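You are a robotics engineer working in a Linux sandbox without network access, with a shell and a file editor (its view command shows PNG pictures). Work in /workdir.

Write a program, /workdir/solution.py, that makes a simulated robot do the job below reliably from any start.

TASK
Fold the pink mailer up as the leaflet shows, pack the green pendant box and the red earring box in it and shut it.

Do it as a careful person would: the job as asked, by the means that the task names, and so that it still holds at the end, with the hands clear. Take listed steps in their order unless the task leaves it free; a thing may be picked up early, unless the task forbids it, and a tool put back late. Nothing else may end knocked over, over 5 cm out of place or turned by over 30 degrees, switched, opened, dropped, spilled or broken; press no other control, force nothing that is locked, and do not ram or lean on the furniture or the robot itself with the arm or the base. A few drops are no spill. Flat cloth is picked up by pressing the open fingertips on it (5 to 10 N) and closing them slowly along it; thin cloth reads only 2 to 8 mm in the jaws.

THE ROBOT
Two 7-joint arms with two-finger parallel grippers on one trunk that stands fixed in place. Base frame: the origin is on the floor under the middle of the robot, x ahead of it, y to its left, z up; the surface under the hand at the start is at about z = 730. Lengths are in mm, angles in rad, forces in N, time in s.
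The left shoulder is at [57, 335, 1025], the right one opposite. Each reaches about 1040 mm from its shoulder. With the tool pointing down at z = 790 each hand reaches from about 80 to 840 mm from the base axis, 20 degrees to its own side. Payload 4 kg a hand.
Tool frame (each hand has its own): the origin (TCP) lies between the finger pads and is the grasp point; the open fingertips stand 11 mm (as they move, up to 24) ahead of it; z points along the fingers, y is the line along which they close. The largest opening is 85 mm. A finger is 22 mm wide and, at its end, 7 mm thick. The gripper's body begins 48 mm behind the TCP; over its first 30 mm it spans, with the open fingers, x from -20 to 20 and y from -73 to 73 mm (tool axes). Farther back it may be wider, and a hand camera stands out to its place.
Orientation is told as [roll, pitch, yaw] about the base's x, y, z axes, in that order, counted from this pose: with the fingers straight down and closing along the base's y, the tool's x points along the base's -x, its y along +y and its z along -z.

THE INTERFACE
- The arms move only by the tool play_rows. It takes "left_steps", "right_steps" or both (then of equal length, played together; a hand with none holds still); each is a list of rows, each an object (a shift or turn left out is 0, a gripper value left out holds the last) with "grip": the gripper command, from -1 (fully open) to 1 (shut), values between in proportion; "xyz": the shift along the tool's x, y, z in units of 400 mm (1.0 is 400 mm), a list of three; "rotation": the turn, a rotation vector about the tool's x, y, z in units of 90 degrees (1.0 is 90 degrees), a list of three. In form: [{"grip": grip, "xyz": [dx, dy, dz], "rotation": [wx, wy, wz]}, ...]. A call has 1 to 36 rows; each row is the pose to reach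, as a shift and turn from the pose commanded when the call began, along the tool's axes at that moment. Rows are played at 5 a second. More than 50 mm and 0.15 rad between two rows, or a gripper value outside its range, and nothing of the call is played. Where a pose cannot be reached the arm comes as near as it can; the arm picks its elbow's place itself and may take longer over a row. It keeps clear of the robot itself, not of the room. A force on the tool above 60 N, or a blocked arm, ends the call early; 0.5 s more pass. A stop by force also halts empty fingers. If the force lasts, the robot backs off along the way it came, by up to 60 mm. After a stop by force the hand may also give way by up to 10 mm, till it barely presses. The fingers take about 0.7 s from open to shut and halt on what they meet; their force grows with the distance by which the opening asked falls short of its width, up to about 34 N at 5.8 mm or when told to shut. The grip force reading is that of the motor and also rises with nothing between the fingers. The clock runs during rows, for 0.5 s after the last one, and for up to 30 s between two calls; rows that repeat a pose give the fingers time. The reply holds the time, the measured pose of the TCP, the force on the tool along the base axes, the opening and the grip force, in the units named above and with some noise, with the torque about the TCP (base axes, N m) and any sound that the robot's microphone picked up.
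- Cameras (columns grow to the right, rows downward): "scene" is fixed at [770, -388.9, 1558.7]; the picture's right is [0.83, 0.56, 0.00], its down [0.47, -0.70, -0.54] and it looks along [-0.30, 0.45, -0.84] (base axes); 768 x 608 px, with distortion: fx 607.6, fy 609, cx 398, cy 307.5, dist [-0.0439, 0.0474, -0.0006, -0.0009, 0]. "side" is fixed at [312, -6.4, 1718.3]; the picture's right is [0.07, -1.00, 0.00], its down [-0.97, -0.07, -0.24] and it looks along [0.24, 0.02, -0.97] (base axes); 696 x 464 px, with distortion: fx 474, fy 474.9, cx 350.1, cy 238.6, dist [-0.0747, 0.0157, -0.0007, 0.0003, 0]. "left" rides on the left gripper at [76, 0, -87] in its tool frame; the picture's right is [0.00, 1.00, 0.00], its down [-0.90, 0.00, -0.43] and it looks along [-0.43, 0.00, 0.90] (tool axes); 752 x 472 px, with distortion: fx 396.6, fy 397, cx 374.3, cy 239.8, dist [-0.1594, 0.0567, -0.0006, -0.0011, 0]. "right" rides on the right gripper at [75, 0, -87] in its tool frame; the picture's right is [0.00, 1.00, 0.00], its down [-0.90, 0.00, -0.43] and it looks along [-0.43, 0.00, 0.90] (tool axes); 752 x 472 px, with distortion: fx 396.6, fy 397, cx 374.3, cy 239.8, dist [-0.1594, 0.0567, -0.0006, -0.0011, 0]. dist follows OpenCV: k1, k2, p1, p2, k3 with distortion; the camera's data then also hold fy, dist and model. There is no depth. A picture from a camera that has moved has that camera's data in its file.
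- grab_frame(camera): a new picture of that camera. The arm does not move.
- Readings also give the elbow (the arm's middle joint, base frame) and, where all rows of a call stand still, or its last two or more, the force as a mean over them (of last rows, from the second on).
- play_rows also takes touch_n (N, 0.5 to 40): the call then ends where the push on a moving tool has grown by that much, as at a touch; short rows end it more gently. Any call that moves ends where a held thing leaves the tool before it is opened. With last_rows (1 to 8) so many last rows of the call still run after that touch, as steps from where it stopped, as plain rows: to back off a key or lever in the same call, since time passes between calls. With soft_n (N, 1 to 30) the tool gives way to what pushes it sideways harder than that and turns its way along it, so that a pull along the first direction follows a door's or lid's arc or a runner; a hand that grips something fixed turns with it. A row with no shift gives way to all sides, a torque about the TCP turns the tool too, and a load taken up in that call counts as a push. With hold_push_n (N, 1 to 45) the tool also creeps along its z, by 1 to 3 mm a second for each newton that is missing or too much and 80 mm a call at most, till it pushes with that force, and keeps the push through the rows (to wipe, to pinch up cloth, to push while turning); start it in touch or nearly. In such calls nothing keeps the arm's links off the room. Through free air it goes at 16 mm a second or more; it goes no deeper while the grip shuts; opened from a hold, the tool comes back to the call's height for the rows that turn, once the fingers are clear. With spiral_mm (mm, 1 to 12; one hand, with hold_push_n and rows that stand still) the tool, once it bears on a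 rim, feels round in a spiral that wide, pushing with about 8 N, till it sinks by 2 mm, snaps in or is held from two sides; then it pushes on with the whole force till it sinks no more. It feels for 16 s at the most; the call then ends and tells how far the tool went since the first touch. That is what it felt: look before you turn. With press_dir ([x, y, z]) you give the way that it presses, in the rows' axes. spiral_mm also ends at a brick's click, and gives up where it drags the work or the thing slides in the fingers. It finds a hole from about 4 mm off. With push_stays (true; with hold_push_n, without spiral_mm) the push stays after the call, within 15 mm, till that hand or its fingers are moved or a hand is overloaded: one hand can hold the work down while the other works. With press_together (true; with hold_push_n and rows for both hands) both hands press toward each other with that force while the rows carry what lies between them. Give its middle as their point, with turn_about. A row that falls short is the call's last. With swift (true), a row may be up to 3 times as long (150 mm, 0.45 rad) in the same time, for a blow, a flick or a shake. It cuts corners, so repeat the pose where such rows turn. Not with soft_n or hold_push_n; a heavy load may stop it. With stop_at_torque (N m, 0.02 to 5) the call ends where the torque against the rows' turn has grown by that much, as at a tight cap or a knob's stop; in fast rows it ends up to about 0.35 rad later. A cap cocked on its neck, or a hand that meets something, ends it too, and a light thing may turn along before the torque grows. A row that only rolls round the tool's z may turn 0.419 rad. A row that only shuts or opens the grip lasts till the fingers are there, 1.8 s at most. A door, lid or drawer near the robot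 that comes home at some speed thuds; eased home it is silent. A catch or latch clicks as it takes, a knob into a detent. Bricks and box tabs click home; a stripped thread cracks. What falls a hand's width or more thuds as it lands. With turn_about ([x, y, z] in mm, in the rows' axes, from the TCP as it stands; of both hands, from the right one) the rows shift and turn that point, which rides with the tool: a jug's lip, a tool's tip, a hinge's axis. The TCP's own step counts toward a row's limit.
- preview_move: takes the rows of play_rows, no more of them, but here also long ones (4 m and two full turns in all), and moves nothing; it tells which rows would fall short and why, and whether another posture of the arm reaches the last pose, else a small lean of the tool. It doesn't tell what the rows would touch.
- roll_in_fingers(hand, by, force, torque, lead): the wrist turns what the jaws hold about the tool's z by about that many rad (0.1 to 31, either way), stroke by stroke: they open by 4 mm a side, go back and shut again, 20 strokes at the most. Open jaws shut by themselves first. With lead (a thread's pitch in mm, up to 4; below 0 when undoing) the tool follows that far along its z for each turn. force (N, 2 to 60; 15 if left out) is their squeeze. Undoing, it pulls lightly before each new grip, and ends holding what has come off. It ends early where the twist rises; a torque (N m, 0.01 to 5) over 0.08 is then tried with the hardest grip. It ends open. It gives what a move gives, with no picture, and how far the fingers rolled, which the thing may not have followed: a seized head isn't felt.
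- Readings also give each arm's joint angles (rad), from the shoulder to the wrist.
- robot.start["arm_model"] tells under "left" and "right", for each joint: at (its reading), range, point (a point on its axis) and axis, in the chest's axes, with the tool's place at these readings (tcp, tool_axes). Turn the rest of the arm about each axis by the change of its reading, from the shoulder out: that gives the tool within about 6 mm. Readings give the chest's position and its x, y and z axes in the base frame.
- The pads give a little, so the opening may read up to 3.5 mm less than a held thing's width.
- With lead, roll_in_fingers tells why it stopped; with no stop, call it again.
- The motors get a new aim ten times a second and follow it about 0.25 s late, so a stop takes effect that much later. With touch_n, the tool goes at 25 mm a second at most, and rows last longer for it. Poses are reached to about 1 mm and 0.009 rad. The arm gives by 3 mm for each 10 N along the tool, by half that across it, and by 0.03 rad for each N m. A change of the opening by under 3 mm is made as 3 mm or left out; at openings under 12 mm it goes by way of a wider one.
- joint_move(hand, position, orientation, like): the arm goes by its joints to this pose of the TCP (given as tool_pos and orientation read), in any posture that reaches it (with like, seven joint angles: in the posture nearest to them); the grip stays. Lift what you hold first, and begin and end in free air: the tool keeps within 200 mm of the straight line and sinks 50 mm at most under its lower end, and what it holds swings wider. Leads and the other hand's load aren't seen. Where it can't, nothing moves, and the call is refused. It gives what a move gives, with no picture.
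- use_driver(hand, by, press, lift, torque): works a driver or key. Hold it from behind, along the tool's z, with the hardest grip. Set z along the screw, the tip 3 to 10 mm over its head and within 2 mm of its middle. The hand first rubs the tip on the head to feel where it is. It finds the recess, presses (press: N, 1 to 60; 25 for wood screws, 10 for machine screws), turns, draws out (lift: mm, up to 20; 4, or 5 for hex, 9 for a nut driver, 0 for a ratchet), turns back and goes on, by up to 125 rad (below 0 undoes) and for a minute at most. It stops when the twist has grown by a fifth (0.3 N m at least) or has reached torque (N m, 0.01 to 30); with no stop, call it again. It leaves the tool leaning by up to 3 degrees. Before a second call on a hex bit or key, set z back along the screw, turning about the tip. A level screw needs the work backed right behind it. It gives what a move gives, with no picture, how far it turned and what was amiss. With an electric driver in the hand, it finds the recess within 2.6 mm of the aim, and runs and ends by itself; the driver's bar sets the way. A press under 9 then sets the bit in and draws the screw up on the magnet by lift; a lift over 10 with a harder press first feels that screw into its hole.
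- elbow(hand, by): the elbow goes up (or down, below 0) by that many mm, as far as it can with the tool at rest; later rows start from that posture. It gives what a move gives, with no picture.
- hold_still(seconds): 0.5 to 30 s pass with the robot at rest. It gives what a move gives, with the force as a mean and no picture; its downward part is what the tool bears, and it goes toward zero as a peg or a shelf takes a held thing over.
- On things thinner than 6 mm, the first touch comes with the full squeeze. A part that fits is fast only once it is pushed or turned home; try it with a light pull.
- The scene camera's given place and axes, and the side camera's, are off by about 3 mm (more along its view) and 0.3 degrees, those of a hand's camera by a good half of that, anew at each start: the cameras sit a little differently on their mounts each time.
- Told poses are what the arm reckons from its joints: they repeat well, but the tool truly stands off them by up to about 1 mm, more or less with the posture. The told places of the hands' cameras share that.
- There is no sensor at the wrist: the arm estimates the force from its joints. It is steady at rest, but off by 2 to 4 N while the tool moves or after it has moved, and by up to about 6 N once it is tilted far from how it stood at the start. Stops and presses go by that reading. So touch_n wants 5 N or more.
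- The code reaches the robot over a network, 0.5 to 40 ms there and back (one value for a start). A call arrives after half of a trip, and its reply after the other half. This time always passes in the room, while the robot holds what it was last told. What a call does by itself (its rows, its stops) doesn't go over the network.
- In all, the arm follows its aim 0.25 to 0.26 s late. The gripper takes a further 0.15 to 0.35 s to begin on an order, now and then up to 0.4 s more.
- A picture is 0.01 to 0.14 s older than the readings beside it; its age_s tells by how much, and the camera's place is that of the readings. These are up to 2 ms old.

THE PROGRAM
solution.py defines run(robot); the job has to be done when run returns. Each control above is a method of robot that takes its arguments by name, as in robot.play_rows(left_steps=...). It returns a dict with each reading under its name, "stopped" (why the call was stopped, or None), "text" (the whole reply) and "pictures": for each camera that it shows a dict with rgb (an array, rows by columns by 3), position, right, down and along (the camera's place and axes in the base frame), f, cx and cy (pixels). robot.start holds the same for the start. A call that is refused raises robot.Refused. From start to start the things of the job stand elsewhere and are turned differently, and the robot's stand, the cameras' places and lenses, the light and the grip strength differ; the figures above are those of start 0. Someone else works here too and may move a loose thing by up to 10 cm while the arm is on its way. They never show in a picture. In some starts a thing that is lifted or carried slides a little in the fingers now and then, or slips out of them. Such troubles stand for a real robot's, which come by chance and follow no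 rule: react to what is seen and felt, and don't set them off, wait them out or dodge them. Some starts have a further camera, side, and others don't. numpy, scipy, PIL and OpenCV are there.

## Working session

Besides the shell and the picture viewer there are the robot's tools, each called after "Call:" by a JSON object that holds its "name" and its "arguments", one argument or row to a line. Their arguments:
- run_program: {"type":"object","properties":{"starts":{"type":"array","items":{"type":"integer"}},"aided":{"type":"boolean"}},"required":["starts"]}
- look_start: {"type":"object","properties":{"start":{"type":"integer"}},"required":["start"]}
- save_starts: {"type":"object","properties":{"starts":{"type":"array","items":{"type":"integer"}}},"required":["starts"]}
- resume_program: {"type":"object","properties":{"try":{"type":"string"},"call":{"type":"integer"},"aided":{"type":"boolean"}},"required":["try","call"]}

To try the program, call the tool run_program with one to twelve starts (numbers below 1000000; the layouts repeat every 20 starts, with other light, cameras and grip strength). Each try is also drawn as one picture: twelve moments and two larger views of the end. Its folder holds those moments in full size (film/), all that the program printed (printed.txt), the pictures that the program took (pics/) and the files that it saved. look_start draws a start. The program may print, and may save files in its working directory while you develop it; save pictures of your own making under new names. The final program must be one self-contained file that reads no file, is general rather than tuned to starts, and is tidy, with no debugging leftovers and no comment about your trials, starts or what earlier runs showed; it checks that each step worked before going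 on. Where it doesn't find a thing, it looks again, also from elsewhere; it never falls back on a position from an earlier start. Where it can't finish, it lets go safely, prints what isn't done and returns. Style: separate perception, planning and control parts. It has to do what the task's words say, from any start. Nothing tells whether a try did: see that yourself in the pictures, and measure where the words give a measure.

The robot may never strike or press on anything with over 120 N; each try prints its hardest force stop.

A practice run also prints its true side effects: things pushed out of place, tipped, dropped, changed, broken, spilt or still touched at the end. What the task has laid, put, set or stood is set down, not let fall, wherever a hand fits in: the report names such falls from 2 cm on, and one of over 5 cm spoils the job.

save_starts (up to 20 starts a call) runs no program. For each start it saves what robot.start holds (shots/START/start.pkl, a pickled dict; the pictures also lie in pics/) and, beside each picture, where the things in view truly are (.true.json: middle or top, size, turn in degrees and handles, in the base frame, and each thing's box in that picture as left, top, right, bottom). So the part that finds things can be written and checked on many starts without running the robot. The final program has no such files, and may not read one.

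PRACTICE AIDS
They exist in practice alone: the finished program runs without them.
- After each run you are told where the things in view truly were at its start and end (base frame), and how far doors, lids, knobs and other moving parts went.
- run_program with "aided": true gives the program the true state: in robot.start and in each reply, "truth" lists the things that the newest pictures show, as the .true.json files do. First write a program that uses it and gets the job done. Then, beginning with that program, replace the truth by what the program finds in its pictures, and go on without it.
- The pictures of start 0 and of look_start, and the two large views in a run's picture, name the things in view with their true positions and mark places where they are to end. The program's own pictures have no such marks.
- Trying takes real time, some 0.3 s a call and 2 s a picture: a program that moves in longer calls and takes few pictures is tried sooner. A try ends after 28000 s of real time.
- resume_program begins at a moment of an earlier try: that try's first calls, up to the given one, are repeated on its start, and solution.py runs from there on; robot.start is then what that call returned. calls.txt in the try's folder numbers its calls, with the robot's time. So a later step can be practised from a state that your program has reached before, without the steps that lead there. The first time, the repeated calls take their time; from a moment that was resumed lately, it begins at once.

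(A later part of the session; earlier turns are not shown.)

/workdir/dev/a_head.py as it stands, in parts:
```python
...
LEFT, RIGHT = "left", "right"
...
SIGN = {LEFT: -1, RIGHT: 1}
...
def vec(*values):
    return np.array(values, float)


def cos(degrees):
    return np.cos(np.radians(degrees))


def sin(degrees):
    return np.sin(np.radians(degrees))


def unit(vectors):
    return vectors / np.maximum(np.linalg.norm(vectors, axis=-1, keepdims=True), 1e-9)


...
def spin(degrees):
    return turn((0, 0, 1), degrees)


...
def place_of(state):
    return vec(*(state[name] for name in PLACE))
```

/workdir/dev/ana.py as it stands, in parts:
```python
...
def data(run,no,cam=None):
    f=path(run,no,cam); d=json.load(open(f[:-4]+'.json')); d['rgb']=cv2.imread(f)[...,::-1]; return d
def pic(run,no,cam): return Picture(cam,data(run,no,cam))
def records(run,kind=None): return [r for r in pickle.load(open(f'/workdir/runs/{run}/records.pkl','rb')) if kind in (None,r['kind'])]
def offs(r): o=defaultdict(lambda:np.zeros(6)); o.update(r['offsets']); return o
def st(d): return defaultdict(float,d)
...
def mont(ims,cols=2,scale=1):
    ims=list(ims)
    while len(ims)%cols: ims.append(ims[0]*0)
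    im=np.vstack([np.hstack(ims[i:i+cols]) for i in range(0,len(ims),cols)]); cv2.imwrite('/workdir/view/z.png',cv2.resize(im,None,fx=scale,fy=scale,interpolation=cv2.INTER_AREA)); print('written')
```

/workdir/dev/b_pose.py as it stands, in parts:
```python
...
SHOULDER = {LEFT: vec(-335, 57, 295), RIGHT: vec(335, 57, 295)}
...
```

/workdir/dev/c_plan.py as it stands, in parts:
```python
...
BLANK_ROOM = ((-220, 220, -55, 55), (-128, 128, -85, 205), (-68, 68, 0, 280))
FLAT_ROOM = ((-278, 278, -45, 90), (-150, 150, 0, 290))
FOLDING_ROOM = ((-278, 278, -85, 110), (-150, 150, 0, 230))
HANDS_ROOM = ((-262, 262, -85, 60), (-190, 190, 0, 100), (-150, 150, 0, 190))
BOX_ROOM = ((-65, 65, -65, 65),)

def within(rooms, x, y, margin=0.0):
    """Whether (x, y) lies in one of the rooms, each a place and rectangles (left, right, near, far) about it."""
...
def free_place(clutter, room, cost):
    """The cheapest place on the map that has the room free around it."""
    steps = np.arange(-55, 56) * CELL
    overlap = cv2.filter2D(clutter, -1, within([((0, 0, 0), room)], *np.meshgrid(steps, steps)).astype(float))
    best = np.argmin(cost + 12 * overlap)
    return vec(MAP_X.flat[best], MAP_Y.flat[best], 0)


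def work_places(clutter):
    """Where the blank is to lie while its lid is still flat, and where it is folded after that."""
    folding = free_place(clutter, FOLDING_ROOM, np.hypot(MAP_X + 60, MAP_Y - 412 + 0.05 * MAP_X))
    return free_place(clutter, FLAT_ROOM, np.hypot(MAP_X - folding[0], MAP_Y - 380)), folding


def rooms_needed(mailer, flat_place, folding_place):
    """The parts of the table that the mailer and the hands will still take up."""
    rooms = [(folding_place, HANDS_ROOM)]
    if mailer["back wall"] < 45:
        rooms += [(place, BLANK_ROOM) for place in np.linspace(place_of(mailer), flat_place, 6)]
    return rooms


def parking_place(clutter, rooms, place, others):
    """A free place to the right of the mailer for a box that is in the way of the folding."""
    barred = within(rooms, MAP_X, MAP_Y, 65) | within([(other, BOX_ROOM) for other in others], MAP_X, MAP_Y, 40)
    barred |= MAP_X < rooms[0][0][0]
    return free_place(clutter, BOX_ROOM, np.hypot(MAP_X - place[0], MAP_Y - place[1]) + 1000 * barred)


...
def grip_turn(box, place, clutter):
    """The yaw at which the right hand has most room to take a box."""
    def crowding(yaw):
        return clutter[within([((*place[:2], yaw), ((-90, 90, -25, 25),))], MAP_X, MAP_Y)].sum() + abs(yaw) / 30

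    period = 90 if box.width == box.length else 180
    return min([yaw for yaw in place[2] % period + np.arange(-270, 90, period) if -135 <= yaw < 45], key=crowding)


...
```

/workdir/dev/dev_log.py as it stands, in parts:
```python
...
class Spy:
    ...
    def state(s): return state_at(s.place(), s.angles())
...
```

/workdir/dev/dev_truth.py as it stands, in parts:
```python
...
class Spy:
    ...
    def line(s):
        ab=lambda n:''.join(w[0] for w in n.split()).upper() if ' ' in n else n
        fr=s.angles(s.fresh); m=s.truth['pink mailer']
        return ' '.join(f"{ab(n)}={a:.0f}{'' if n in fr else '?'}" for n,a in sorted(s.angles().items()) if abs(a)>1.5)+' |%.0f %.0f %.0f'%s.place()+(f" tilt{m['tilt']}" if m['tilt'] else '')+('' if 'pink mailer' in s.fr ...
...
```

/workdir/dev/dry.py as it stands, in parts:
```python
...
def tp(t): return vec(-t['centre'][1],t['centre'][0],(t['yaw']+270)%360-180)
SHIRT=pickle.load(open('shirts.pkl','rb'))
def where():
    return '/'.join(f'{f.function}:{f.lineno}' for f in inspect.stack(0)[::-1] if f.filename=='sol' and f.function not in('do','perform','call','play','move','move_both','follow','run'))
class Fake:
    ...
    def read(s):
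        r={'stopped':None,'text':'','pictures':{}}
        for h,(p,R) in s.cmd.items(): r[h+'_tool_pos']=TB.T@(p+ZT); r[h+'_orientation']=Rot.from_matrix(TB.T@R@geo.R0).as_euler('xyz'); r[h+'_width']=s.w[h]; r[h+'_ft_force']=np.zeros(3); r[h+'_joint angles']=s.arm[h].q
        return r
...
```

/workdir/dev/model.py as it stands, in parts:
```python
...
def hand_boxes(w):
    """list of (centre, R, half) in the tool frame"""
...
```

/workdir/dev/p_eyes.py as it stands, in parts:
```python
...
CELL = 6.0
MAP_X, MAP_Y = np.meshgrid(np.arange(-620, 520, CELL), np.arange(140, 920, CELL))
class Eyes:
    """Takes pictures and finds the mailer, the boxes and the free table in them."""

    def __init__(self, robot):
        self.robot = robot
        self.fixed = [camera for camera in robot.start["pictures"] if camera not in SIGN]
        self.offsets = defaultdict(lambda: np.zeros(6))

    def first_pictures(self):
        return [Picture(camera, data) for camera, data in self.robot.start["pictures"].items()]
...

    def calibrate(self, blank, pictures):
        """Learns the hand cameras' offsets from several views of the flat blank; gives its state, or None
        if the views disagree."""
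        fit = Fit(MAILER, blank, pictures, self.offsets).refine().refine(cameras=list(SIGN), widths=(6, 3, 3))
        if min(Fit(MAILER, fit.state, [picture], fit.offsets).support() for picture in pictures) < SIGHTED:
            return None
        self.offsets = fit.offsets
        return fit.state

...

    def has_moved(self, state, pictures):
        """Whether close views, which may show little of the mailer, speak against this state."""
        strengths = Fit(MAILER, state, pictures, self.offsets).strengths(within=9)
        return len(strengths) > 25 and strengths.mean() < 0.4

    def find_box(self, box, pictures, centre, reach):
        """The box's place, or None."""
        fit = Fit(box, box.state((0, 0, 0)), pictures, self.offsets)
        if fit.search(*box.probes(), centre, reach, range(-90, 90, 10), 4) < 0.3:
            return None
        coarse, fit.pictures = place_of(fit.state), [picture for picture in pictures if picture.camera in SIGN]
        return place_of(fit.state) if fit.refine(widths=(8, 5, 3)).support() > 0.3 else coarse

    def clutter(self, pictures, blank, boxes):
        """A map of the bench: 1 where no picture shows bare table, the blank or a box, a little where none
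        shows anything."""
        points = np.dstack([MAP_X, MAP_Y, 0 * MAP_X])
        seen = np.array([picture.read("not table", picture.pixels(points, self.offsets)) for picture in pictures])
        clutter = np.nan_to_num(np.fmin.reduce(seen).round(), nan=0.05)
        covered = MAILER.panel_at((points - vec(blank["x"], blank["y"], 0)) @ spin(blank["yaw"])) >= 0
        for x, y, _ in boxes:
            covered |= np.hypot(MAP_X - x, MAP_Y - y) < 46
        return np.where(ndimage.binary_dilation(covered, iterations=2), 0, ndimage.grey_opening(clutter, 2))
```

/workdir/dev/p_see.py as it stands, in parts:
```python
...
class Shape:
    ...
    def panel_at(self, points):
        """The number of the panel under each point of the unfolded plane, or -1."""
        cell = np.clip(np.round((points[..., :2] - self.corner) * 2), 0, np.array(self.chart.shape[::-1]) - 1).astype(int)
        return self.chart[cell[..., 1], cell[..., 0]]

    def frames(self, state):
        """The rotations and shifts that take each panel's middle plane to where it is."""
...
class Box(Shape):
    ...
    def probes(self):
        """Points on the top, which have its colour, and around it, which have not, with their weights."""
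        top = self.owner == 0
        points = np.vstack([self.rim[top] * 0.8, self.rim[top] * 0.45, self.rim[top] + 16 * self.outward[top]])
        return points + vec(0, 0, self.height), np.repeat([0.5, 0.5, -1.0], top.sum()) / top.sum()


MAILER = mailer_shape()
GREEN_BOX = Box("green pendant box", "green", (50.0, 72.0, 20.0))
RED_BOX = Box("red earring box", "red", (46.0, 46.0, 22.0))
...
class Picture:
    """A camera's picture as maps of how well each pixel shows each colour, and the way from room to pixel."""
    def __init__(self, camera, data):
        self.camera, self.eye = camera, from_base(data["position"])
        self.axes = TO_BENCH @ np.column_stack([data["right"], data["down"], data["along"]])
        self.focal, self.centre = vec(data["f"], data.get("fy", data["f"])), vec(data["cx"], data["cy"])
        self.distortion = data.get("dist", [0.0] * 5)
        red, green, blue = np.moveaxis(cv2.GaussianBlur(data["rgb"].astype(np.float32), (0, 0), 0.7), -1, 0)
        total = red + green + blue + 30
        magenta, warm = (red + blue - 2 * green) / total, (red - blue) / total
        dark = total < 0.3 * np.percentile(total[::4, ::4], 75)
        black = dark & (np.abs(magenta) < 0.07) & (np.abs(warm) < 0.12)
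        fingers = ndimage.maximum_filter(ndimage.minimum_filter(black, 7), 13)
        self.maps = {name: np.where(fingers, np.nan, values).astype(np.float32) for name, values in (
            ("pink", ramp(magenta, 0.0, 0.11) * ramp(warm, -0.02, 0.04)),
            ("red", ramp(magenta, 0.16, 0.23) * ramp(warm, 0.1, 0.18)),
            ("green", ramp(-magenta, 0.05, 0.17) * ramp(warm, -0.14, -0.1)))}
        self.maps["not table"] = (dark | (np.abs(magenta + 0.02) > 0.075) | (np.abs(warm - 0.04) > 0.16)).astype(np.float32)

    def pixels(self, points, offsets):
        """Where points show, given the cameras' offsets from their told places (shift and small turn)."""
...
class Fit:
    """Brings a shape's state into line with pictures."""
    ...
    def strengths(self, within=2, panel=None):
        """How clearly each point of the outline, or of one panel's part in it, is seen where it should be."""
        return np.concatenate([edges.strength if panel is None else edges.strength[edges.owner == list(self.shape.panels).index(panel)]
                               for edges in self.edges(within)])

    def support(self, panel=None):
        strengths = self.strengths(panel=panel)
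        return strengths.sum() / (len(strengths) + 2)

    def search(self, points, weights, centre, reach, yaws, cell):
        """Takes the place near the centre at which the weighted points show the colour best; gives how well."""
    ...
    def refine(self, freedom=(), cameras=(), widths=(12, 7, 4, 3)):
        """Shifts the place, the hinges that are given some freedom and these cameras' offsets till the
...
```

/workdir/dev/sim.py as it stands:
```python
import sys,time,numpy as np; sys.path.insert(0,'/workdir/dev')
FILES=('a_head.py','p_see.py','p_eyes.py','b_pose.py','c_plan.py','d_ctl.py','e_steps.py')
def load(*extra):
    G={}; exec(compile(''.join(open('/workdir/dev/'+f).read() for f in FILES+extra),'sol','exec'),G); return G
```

View /workdir/view/z.png

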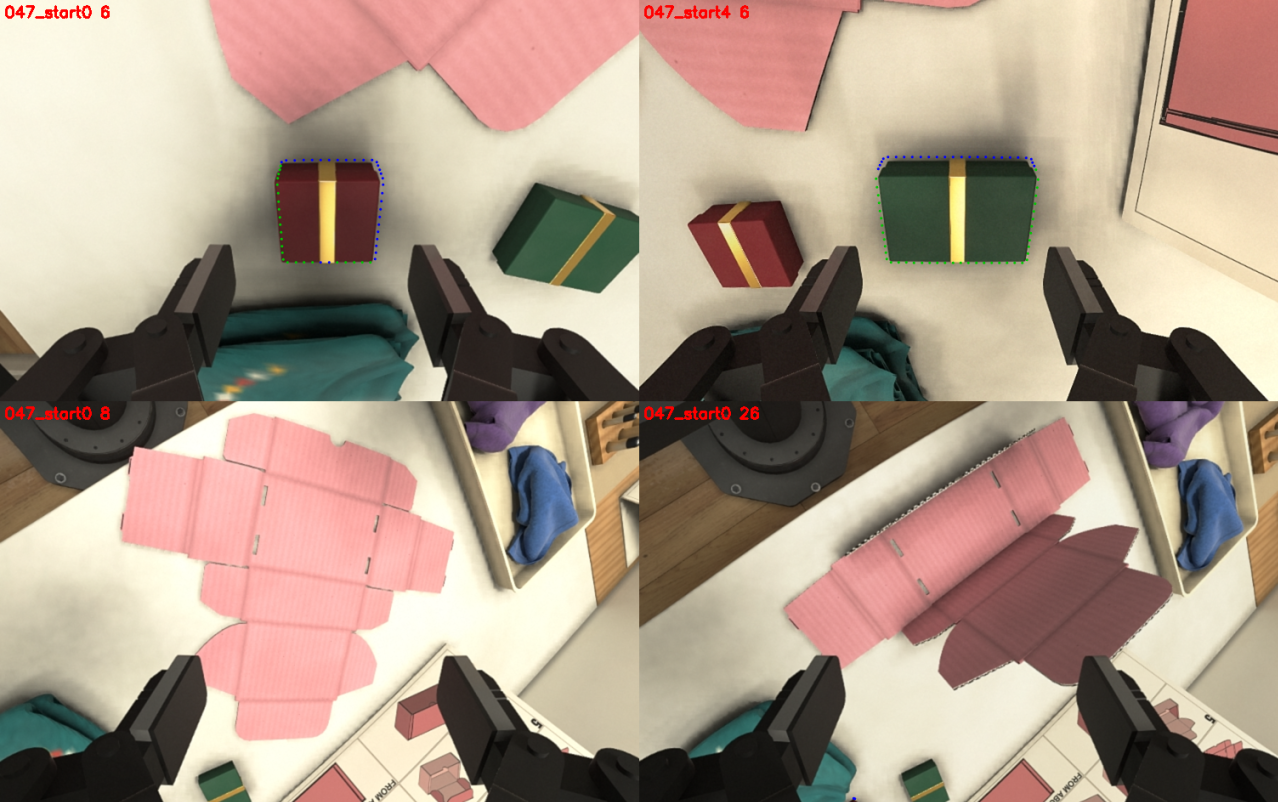

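```bash
cd /workdir/runs; awk '/^#/{n=substr($1,2)+0} n>=20&&n<=30' 047_start8/log.txt | cut -c1-150; cd ../dev; python3 -c "
from ana import *
for run in ('047_start0','047_start4','047_start8','047_start10','047_start11','047_start18'):
  seen=set()
  for r in records(run,'box'):
    if 'pick' in r['where'] or len(r['pics'])==1:
      B=RED_BOX if 'red' in r['box'] else GREEN_BOX
      k=(B.name,sum(x[0]==B.name for x in seen))
      if k[1]>1: continue
      seen.add(k); no,c=r['pics'][0]; d=data(run,no); P=Picture(c,d); x,y,a=r['boxes'][B.name]; s=B.state((x,y,a)); fr=B.frames(s); out=''
      for i,nm in enumerate(B.panels):
        o=np.array(B.panels[nm][3],float); m=o.mean(0)+0.35*(o[0]-o.mean(0)); p=fr[0][i]@vec(*m,0)+fr[1][i]
        if np.dot(fr[0][i][:,2],unit(P.eye-p))>.15:
          u,v=np.round(P.pixels(p,offs(r))).astype(int)
          if 0<=v<472 and 0<=u<752: out+=' '+str(np.round(d['rgb'][v-1:v+2,u-1:u+2].mean((0,1))).astype(int).tolist()).replace(' ','')
      if k[1]==1: print(run[4:],B.name[:3],out,'tbl',np.percentile(d['rgb'].reshape(-1,3),75,axis=0))
"
```

```text
#20 t31 park:1350/turn_to L[-215,-210,269|0,-3,-0|w85|j-103,124] R[243,5,252|1,-2,4|w85|j-83,63] 
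#21 t34 park:1350/pick R[263,69,109|1,-1,1|w65|j-60,81] 
  BOX red 2.2,2.9,-0.9
#23 t35 park:1350/pick R[260,114,36|-1,-1,3|w65|j-61,101]  @r-37,627,-10 z11
  BOX red -0.5,-3.9,-0.5
#25 t36 park:1350/pick R[232,150,34|0,-1,3|w65|j-59,108] 
  BOX red -0.4,1.7,-0.1
#27 t38 park:1350/pick R[226,160,1|-5,-5,22|w46|j-59,109]  @r-39,627,-10 z11
#28 t40 park:1350/pick R[232,160,32|0,0,1|w45|j-59,110]  @r-34,626,-10 z43 tilt1
#29 t41 park:1351 R[376,217,34|1,-1,2|w45|j-63,127]  @r116,666,0 z44 tilt1
#30 t42 park:1352/set_down R[376,216,1|-0,-2,2|w45|j-61,125]  @r116,664,0 z11 tilt1
start0 red  [81,35,36] [69,28,27] tbl [242. 232. 208.]
start0 gre  [49,72,54] [34,46,33] tbl [241. 235. 211.]
start4 gre  [56,75,56] [29,39,27] tbl [227. 211. 181.]
start8 gre  [40,60,46] [30,41,32] tbl [205. 198. 177.]
start8 red  [60,47,43] [51,47,44] tbl [231. 212. 191.]
start10 red  [75,28,30] [66,26,27] tbl [186. 139. 134.]
start11 red  [90,32,32] [67,25,22] tbl [210. 185. 149.]
start18 red  [105,35,36] [111,40,39] tbl [235. 190. 161.]
```

```bash
cd /workdir/dev
cat > c2.py <<'E'
from ana import *
S=pickle.load(open('shirts.pkl','rb')); ims=[]
for run in sys.argv[1:]:
    s=int(run.split('start')[1]); r=records(run,'calibrate')[-1]; P=[pic(run,n,c) for n,c in r['pics']]
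    class R: start={'pictures':{}}
    e=Eyes(R); blank=e.calibrate(st(r['state']),P); c=e.clutter(P,blank,r['boxes'].values()); A,B=work_places(c); sx,sy=S[s%20]
    print(s,'A',A[:2],'B',B[:2],'to shirt',sx-88-B[0],'to tray',B[0]-sx+659,'to edge',A[1]-sy+215,B[1]-sy+215,end=' ')
    bx={b:r['boxes'][b.name] for b in (GREEN_BOX,RED_BOX)}; rooms=rooms_needed(blank,A,B); marks=[]
    for b in bx:
        if within(rooms,*bx[b][:2],np.hypot(b.width,b.length)/2+4): bx[b]=parking_place(c,rooms,bx[b],[p for o,p in bx.items() if o is not b]); print(b.name[:3],bx[b][:2],end=' '); marks.append(bx[b])
    print()
    im=cv2.cvtColor(cv2.resize((255-c[::-1]*200).astype(np.uint8),None,fx=2.5,fy=2.5,interpolation=0),8); px=lambda x,y:(int((x+620)/6*2.5),int((920-y)/6*2.5))
    cv2.rectangle(im,px(sx-88,sy-90),px(sx+88,sy+90),(0,0,255)); cv2.line(im,px(-620,sy-215),px(520,sy-215),(0,0,255)); cv2.line(im,px(sx-659,sy-215),px(sx-659,900),(0,0,255)); cv2.line(im,px(-620,sy+246),px(520,sy+246),(0,0,255))
    cv2.rectangle(im,px(B[0]-250,B[1]-55),px(B[0]+250,B[1]+55),(0,160,0))
    for m in marks: cv2.circle(im,px(*m[:2]),15,(255,0,0))
    cv2.putText(im,str(s),(5,20),0,.6,(0,0,255),2); ims.append(im)
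mont(ims,3)
E
python3 - <<'E'
import re
s=open('p_eyes.py').read()
a=s.index('    def find_box'); 
s=s[:a]+'''    def find_box(self, box, pictures, centre, reach):
        """The box's place, or None. Only the hands' pictures tell it exactly."""
        fit = Fit(box, box.state((0, 0, 0)), pictures, self.offsets)
        likeness = fit.search(*box.probes(), centre, reach, range(-90, 90, 10), 4)
        rough, fit.pictures = place_of(fit.state), [picture for picture in pictures if picture.camera in SIGN]
        distance = min(np.linalg.norm(picture.eye[:2] - rough[:2]) / 2 + picture.eye[2] for picture in fit.pictures)
        if likeness > 0.25 and fit.refine(widths=(int(4500 / distance), int(2200 / distance), 5, 3)).support() > 0.4:
            return place_of(fit.state)
        return rough if likeness > 0.55 else None

    def clutter(self, pictures, blank, boxes):
        """A map of the bench: 1 where most pictures show something else than bare table, the blank or a
        box, a little where none shows anything."""
        points = np.dstack([MAP_X, MAP_Y, 0 * MAP_X])
        seen = np.array([picture.read("not table", picture.pixels(points, self.offsets)) for picture in pictures])
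        views = np.isfinite(seen).sum(axis=0)
        clutter = np.where(views, np.nansum(seen, axis=0) > 0.55 * views, 0.1)
        covered = MAILER.panel_at((points - vec(blank["x"], blank["y"], 0)) @ spin(blank["yaw"])) >= 0
        for x, y, _ in boxes:
            covered |= np.hypot(MAP_X - x, MAP_Y - y) < 50
        clutter = np.where(ndimage.binary_dilation(covered, iterations=2), 0, clutter)
        return ndimage.grey_closing(ndimage.grey_opening(clutter, 3), 7)
'''
open('p_eyes.py','w').write(s)
s=open('c_plan.py').read()
s=s.replace('''FLAT_ROOM = ((-278, 278, -45, 90), (-150, 150, 0, 290))
FOLDING_ROOM = ((-278, 278, -85, 110), (-150, 150, 0, 230))''','''FLAT_ROOM = ((-240, 240, -35, 70), (-130, 130, 0, 260))
FOLDING_ROOM = ((-255, 255, -62, 90), (-130, 130, 0, 200))''').replace("BOX_ROOM = ((-65, 65, -65, 65),)","BOX_ROOM = ((-50, 50, -45, 45),)")
s=s.replace('''    """The cheapest place on the map that has the room free around it."""
    steps = np.arange(-55, 56) * CELL
    overlap = cv2.filter2D(clutter, -1, within([((0, 0, 0), room)], *np.meshgrid(steps, steps)).astype(float))
''','''    """The cheapest place on the map that has the room free around it, and some more if it can be had."""
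    x, y = np.meshgrid(*[np.arange(-55, 56) * CELL] * 2)
    weights = sum(weight * within([((0, 0, 0), room)], x, y, margin) for margin, weight in ((0, 1), (15, 0.3), (30, 0.1), (55, 0.02)))
    overlap = cv2.filter2D(clutter, -1, weights)
''')
s=s.replace("np.arange(-270, 90, period)","np.arange(-360, 90, period)")
open('c_plan.py','w').write(s)
E
python3 c2.py 047_start{0,4,8,10,11,18}
```

```text
0 A [-62. 380.] B [-62. 416.] to shirt 272.0 to tray 299.0 to edge 72.0 108.0 red [268. 680.] 
4 A [-218.  380.] B [-218.  422.] to shirt 278.0 to tray 293.0 to edge 122.0 164.0 red [ 94. 638.] 
8 A [-206.  380.] B [-206.  416.] to shirt 266.0 to tray 305.0 to edge 72.0 108.0 
10 A [-56. 398.] B [-56. 428.] to shirt 316.0 to tray 255.0 to edge 40.0 70.0 red [322. 752.] 
11 A [-74. 380.] B [-74. 416.] to shirt 284.0 to tray 287.0 to edge 172.0 208.0 red [238. 596.] 
18 A [-116.  386.] B [-110.  416.] to shirt 270.0 to tray 301.0 to edge 78.0 108.0 red [106. 584.] 
written
```

View /workdir/view/z.png

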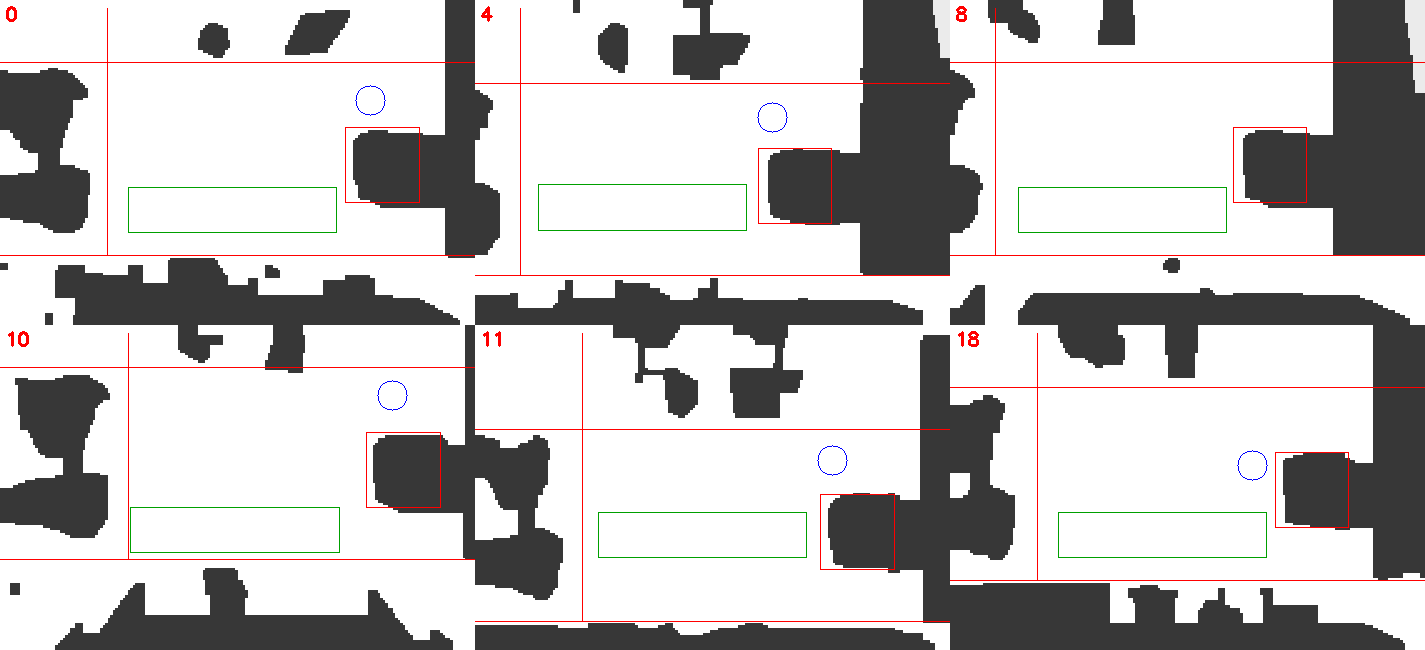

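```bash
cd /workdir/dev; python3 - <<'E'
s=open('p_see.py').read()
s=s.replace('''        dark = total < 0.3 * np.percentile(total[::4, ::4], 75)
        black = dark &''','''        brightness = total / np.percentile(total[::4, ::4], 80)
        black = (brightness < 0.3) &''')
s=s.replace('''        self.maps["not table"] = (dark | (np.abs(magenta + 0.02) > 0.075) | (np.abs(warm - 0.04) > 0.16)).astype(np.float32)''','''        coloured = (np.abs(magenta + 0.02) > 0.075) | (np.abs(warm - 0.04) > 0.16)
        self.maps["not table"] = (coloured | (brightness < np.interp(warm, (0.08, 0.14), (0.33, 0.7)))).astype(np.float32)''')
open('p_see.py','w').write(s)
s=open('c_plan.py').read()
s=s.replace("np.hypot(MAP_X + 60, MAP_Y - 412 + 0.05 * MAP_X))","np.hypot(MAP_X + 30, MAP_Y - 414 + 0.05 * MAP_X))")
s=s.replace("    barred |= MAP_X < rooms[0][0][0]\n","    barred |= (MAP_X < rooms[0][0][0]) | (np.hypot(MAP_X - SHOULDER[RIGHT][0], MAP_Y - SHOULDER[RIGHT][1]) > 690)\n")
open('c_plan.py','w').write(s)
s=open('p_eyes.py').read()
a=s.index('    def has_moved'); b=s.index('    def find_box')
s=s[:a]+'''    def has_moved(self, state, pictures):
        """Whether close views, which may show little of the mailer, speak against this state."""
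        fit = Fit(MAILER, state, pictures, self.offsets)
        if len(fit.strengths()) < 25:
            return False
        fit.refine({name: 3 for name in list(MAILER.panels)[1:]}, widths=(24, 12, 6, 4))
        return fit.support() < 0.45 or (np.abs(place_of(fit.state) - place_of(state)) > (6, 6, 3.5)).any()

'''+s[b:]
open('p_eyes.py','w').write(s)
E
python3 c2.py 047_start{0,4,8,10,11,18}; cat > c3.py <<'E'
from ana import *
class R: start={'pictures':{}}
e=Eyes(R); rng=np.random.default_rng(0); miss=[]; n=0; S=[]
for run in sys.argv[1:]:
    for r in records(run,'moved'):
        P=[pic(run,k,c) for k,c in r['pics']]; e.offsets=offs(r); s=st(r['state']); T=st(r['truth']); err=place_of(s)-place_of(T)
        fit=Fit(MAILER,s,P,e.offsets).refine({name:3 for name in list(MAILER.panels)[1:]},widths=(24,12,6,4)); got=e.has_moved(s,P); real=np.abs(err).max()>6; n+=1
        if not real: S.append((fit.support(),*np.abs(place_of(fit.state)-place_of(s))))
        if got!=real: print(run[4:],r['n'],r['where'][:14],got,np.round(err),np.round(place_of(fit.state)-place_of(s)),round(fit.support(),2))
        if not real and n%2:
            d=rng.choice([9,15,30,60]); a=rng.uniform(0,360); s['x']+=d*cos(a); s['y']+=d*sin(a)
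            if not e.has_moved(s,P): miss.append((r['where'][:10],int(d),int(a)))
print(n,'missed',miss); print(np.percentile(S,[0,5,50,95,100],axis=0).round(2))
E
time python3 c3.py 047_start{0,8,10,11,18}
cat > c4.py <<'E'
from ana import *
class R: start={'pictures':{}}
e=Eyes(R); E={}
for run in sys.argv[1:]:
    for r in records(run,'box'):
        P=[pic(run,k,c) for k,c in r['pics']]; e.offsets=offs(r); B=RED_BOX if 'red' in r['box'] else GREEN_BOX; got=e.find_box(B,P,r['centre'],r['reach']); T=r['boxes'][B.name]; per=90 if B is RED_BOX else 180; k=(B.name[:3],len(P))
        if got is None: E.setdefault(k,[]).append([np.nan]*2); continue
        d=(np.linalg.norm((got-T)[:2]),abs((got[2]-T[2]+per/2)%per-per/2)); E.setdefault(k,[]).append(d)
        if d[0]>(4 if len(P)==1 else 8): print(run[4:],r['n'],k,np.round(d),end='; ')
for k,v in E.items(): v=np.array(v); print('\n',k,len(v),'none',np.isnan(v[:,0]).sum(),np.nanpercentile(v,[50,90,100],axis=0).round(1).tolist(),end='')
E
time python3 c4.py 047_start{0,4,8,10,11,18}
```

```text
0 A [-62. 386.] B [-62. 416.] to shirt 272.0 to tray 299.0 to edge 78.0 108.0 red [268. 680.] 
4 A [-218.  380.] B [-218.  422.] to shirt 278.0 to tray 293.0 to edge 122.0 164.0 red [ 94. 638.] 
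8 A [-212.  386.] B [-206.  416.] to shirt 266.0 to tray 305.0 to edge 78.0 108.0 
10 A [-38. 440.] B [-38. 470.] to shirt 298.0 to tray 273.0 to edge 82.0 112.0 red [322. 746.] 
11 A [-62. 380.] B [-62. 416.] to shirt 272.0 to tray 299.0 to edge 172.0 208.0 red [238. 596.] 
18 A [-116.  386.] B [-110.  416.] to shirt 270.0 to tray 301.0 to edge 78.0 108.0 red [106. 590.] 
written
103 missed [('fold_ears:', 9, 328), ('roll_side:', 9, 152), ('crease_sid', 9, 223)]
[[0.65 0.01 0.   0.  ]
 [0.69 0.04 0.03 0.03]
 [0.86 0.64 0.56 0.26]
 [0.95 2.58 2.17 0.86]
 [0.98 3.08 3.48 1.87]]
start0 22 ('red', 2) [25. 30.]; start0 43 ('red', 2) [34. 30.]; start0 67 ('red', 2) [11.  1.]; start0 91 ('red', 2) [22. 30.]; start0 114 ('red', 2) [22. 20.]; start0 137 ('red', 2) [9. 1.]; start0 165 ('red', 2) [11.  0.]; start0 178 ('gre', 2) [24.  3.]; start0 178 ('red', 2) [26. 10.]; start0 191 ('red', 2) [10.  0.]; start0 203 ('red', 2) [9. 0.]; start0 212 ('red', 2) [22. 30.]; start0 233 ('red', 2) [22. 30.]; start0 260 ('red', 2) [10.  0.]; start0 279 ('red', 2) [22. 30.]; start0 291 ('red', 2) [18. 30.]; start0 302 ('red', 2) [26. 10.]; start0 313 ('red', 2) [22. 30.]; start0 326 ('red', 2) [26. 10.]; start0 335 ('red', 2) [22. 30.]; start0 346 ('red', 2) [26. 10.]; start0 349 ('gre', 1) [ 9. 22.]; start4 24 ('gre', 1) [4. 0.]; start4 36 ('gre', 1) [4. 0.]; start4 71 ('gre', 1) [5. 0.]; start4 81 ('gre', 1) [5. 0.]; start4 83 ('gre', 1) [5. 0.]; start10 122 ('gre', 2) [11. 74.]; start10 267 ('gre', 2) [ 9. 20.]; start11 10 ('red', 1) [4. 1.]; start18 22 ('gre', 2) [9. 1.]; start18 44 ('gre', 2) [10.  1.]; start18 44 ('red', 2) [13.  1.]; start18 115 ('red', 2) [12.  1.]; start18 138 ('red', 2) [9. 2.]; start18 166 ('red', 2) [10.  4.]; start18 179 ('red', 2) [11.  6.]; start18 191 ('red',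 2) [11.  4.]; start18 214 ('red', 2) [9. 4.]; start18 248 ('red', 2) [ 9. 14.]; start18 272 ('red', 2) [ 9. 14.]; start18 281 ('red', 2) [9. 4.]; start18 305 ('red', 2) [ 9. 14.]; 
 ('gre', 8) 6 none 0 [[2.8, 0.8], [3.7, 1.3], [4.1, 1.6]]
 ('red', 8) 6 none 0 [[3.2, 0.7], [3.6, 1.0], [3.8, 1.1]]
 ('red', 1) 11 none 0 [[2.7, 0.6], [4.0, 1.0], [4.1, 1.4]]
 ('gre', 2) 79 none 8 [[3.9, 0.9], [6.3, 4.5], [23.8, 74.0]]
 ('red', 2) 79 none 1 [[6.0, 2.4], [21.5, 30.0], [34.2, 30.0]]
 ('gre', 1) 28 none 4 [[1.8, 0.3], [4.7, 0.7], [8.6, 22.0]]
real	0m20.974s
user	0m20.491s
sys	0m0.281s

real	0m17.070s
user	0m16.315s
sys	0m0.427s
```

```bash
cd /workdir/dev; sed -n 22,54p model.py | cut -c1-260; python3 -c "
import model as M, numpy as np, itertools
for w in (0,30,48,85):
  P=[]
  for c,R,h,n in M.hand_boxes(w):
    g=np.array(list(itertools.product(*[np.linspace(-1,1,15)]*3)))*h; P.append(g@R.T+c)
  P=np.vstack(P); tip=P[:,2].max(); print(w,' '.join(f'{d}:{np.abs(P[np.abs(tip-P[:,2]-d)<3][:,1]).max():.0f}/{np.abs(P[np.abs(tip-P[:,2]-d)<3][:,0]).max():.0f}' for d in (10,30,40,50,60,70,80,90,100,120)))"
```

```text
        for n,(par,x,poly) in side.items():
            poly=[(s*a,b) for a,b in poly][::s]
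            P[f'{sn} {n}']=(par if par in P else f'{sn} {par}',(s*x,0),(0,-s),poly)
    return P
PANELS=build_panels()
def frames(ang):
    T={}
    for n,(par,piv,ax,poly) in PANELS.items():
        if par is None: T[n]=(np.eye(3),np.zeros(3)); continue
        R=turn(V(*ax,0),ang.get(n,0.)); p=V(*piv,MID); Rp,tp=T[par]
        T[n]=(Rp@R,Rp@(p-R@p)+tp)
    return T
def on(ang,n,x,y,z=MID):
    R,t=frames(ang)[n]; return R@V(x,y,z)+t
def tip_reach(w): return 24-56.9+np.sqrt(57.15**2-(w/2-5.7)**2)
def hand_boxes(w):
    """list of (centre, R, half) in the tool frame"""
    t=tip_reach(w); out=[]; I=np.eye(3)
    def box(x0,x1,y0,y1,z0,z1,name): out.append((V((x0+x1)/2,(y0+y1)/2,(z0+z1)/2),I,np.abs(V(x1-x0,y1-y0,z1-z0))/2,name))
    def link(a,b,r,hx,name):
        a=V(0,*a);b=V(0,*b);d=unit(b-a); out.append(((a+b)/2,np.column_stack([X_,np.cross(d,X_),d]),V(hx,r,np.linalg.norm(b-a)/2+r*.8),name))
    for s in(1,-1):
        h=w/2
        box(-11,11,s*h,s*(h+6.8),t-37.5,t,'pad'); box(-7.5,7.5,s*(h+6.5),s*(h+13),t-45,t-6,'fing')
        A=(s*(h+7),t-46); Bq=(s*(h+24),t-51.5); C=(s*(56+9*np.sqrt(w/85)),-67-25*w/85)
        link(A,(s*12.7,-83),6.5,19.5,'knuck'); link(A,Bq,6,13,'foll'); link(Bq,C,6,13.5,'coup'); link(C,(s*31,-90),6,9,'drv')
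    box(-15,15,-20,20,-75,-49,'palm'); box(-16,16,-41,41,-100,-72,'palm')
    for a in(0,30,60):
        out.append((V(0,0,-215),turn(Z_,a),V(32,32,118),'body'))
    box(-58,-30,-18,18,-125,-82,'block')
    out.append((V(82,0,-100),turn(Y_,-25.5),V(15,16,15),'cam')); out.append((V(55,0,-115),turn(Y_,-25.5),V(22,6,5),'cam'))
    box(36,78,-45,45,-182,-132,'vis')
    return out
0 10:13/11 30:13/11 40:15/20 50:31/20 60:39/20 70:47/20 80:56/20 90:64/20 100:57/20 120:44/97
30 10:28/11 30:28/11 40:30/20 50:46/20 60:50/20 70:56/20 80:59/20 90:64/20 100:69/20 120:44/98
48 10:37/11 30:37/11 40:39/20 50:54/20 60:57/20 70:60/20 80:62/20 90:66/20 100:69/89 120:44/99
85 10:56/11 30:56/11 40:58/20 50:73/20 60:72/20 70:72/20 80:72/20 90:71/90 100:71/95 120:18/102
```

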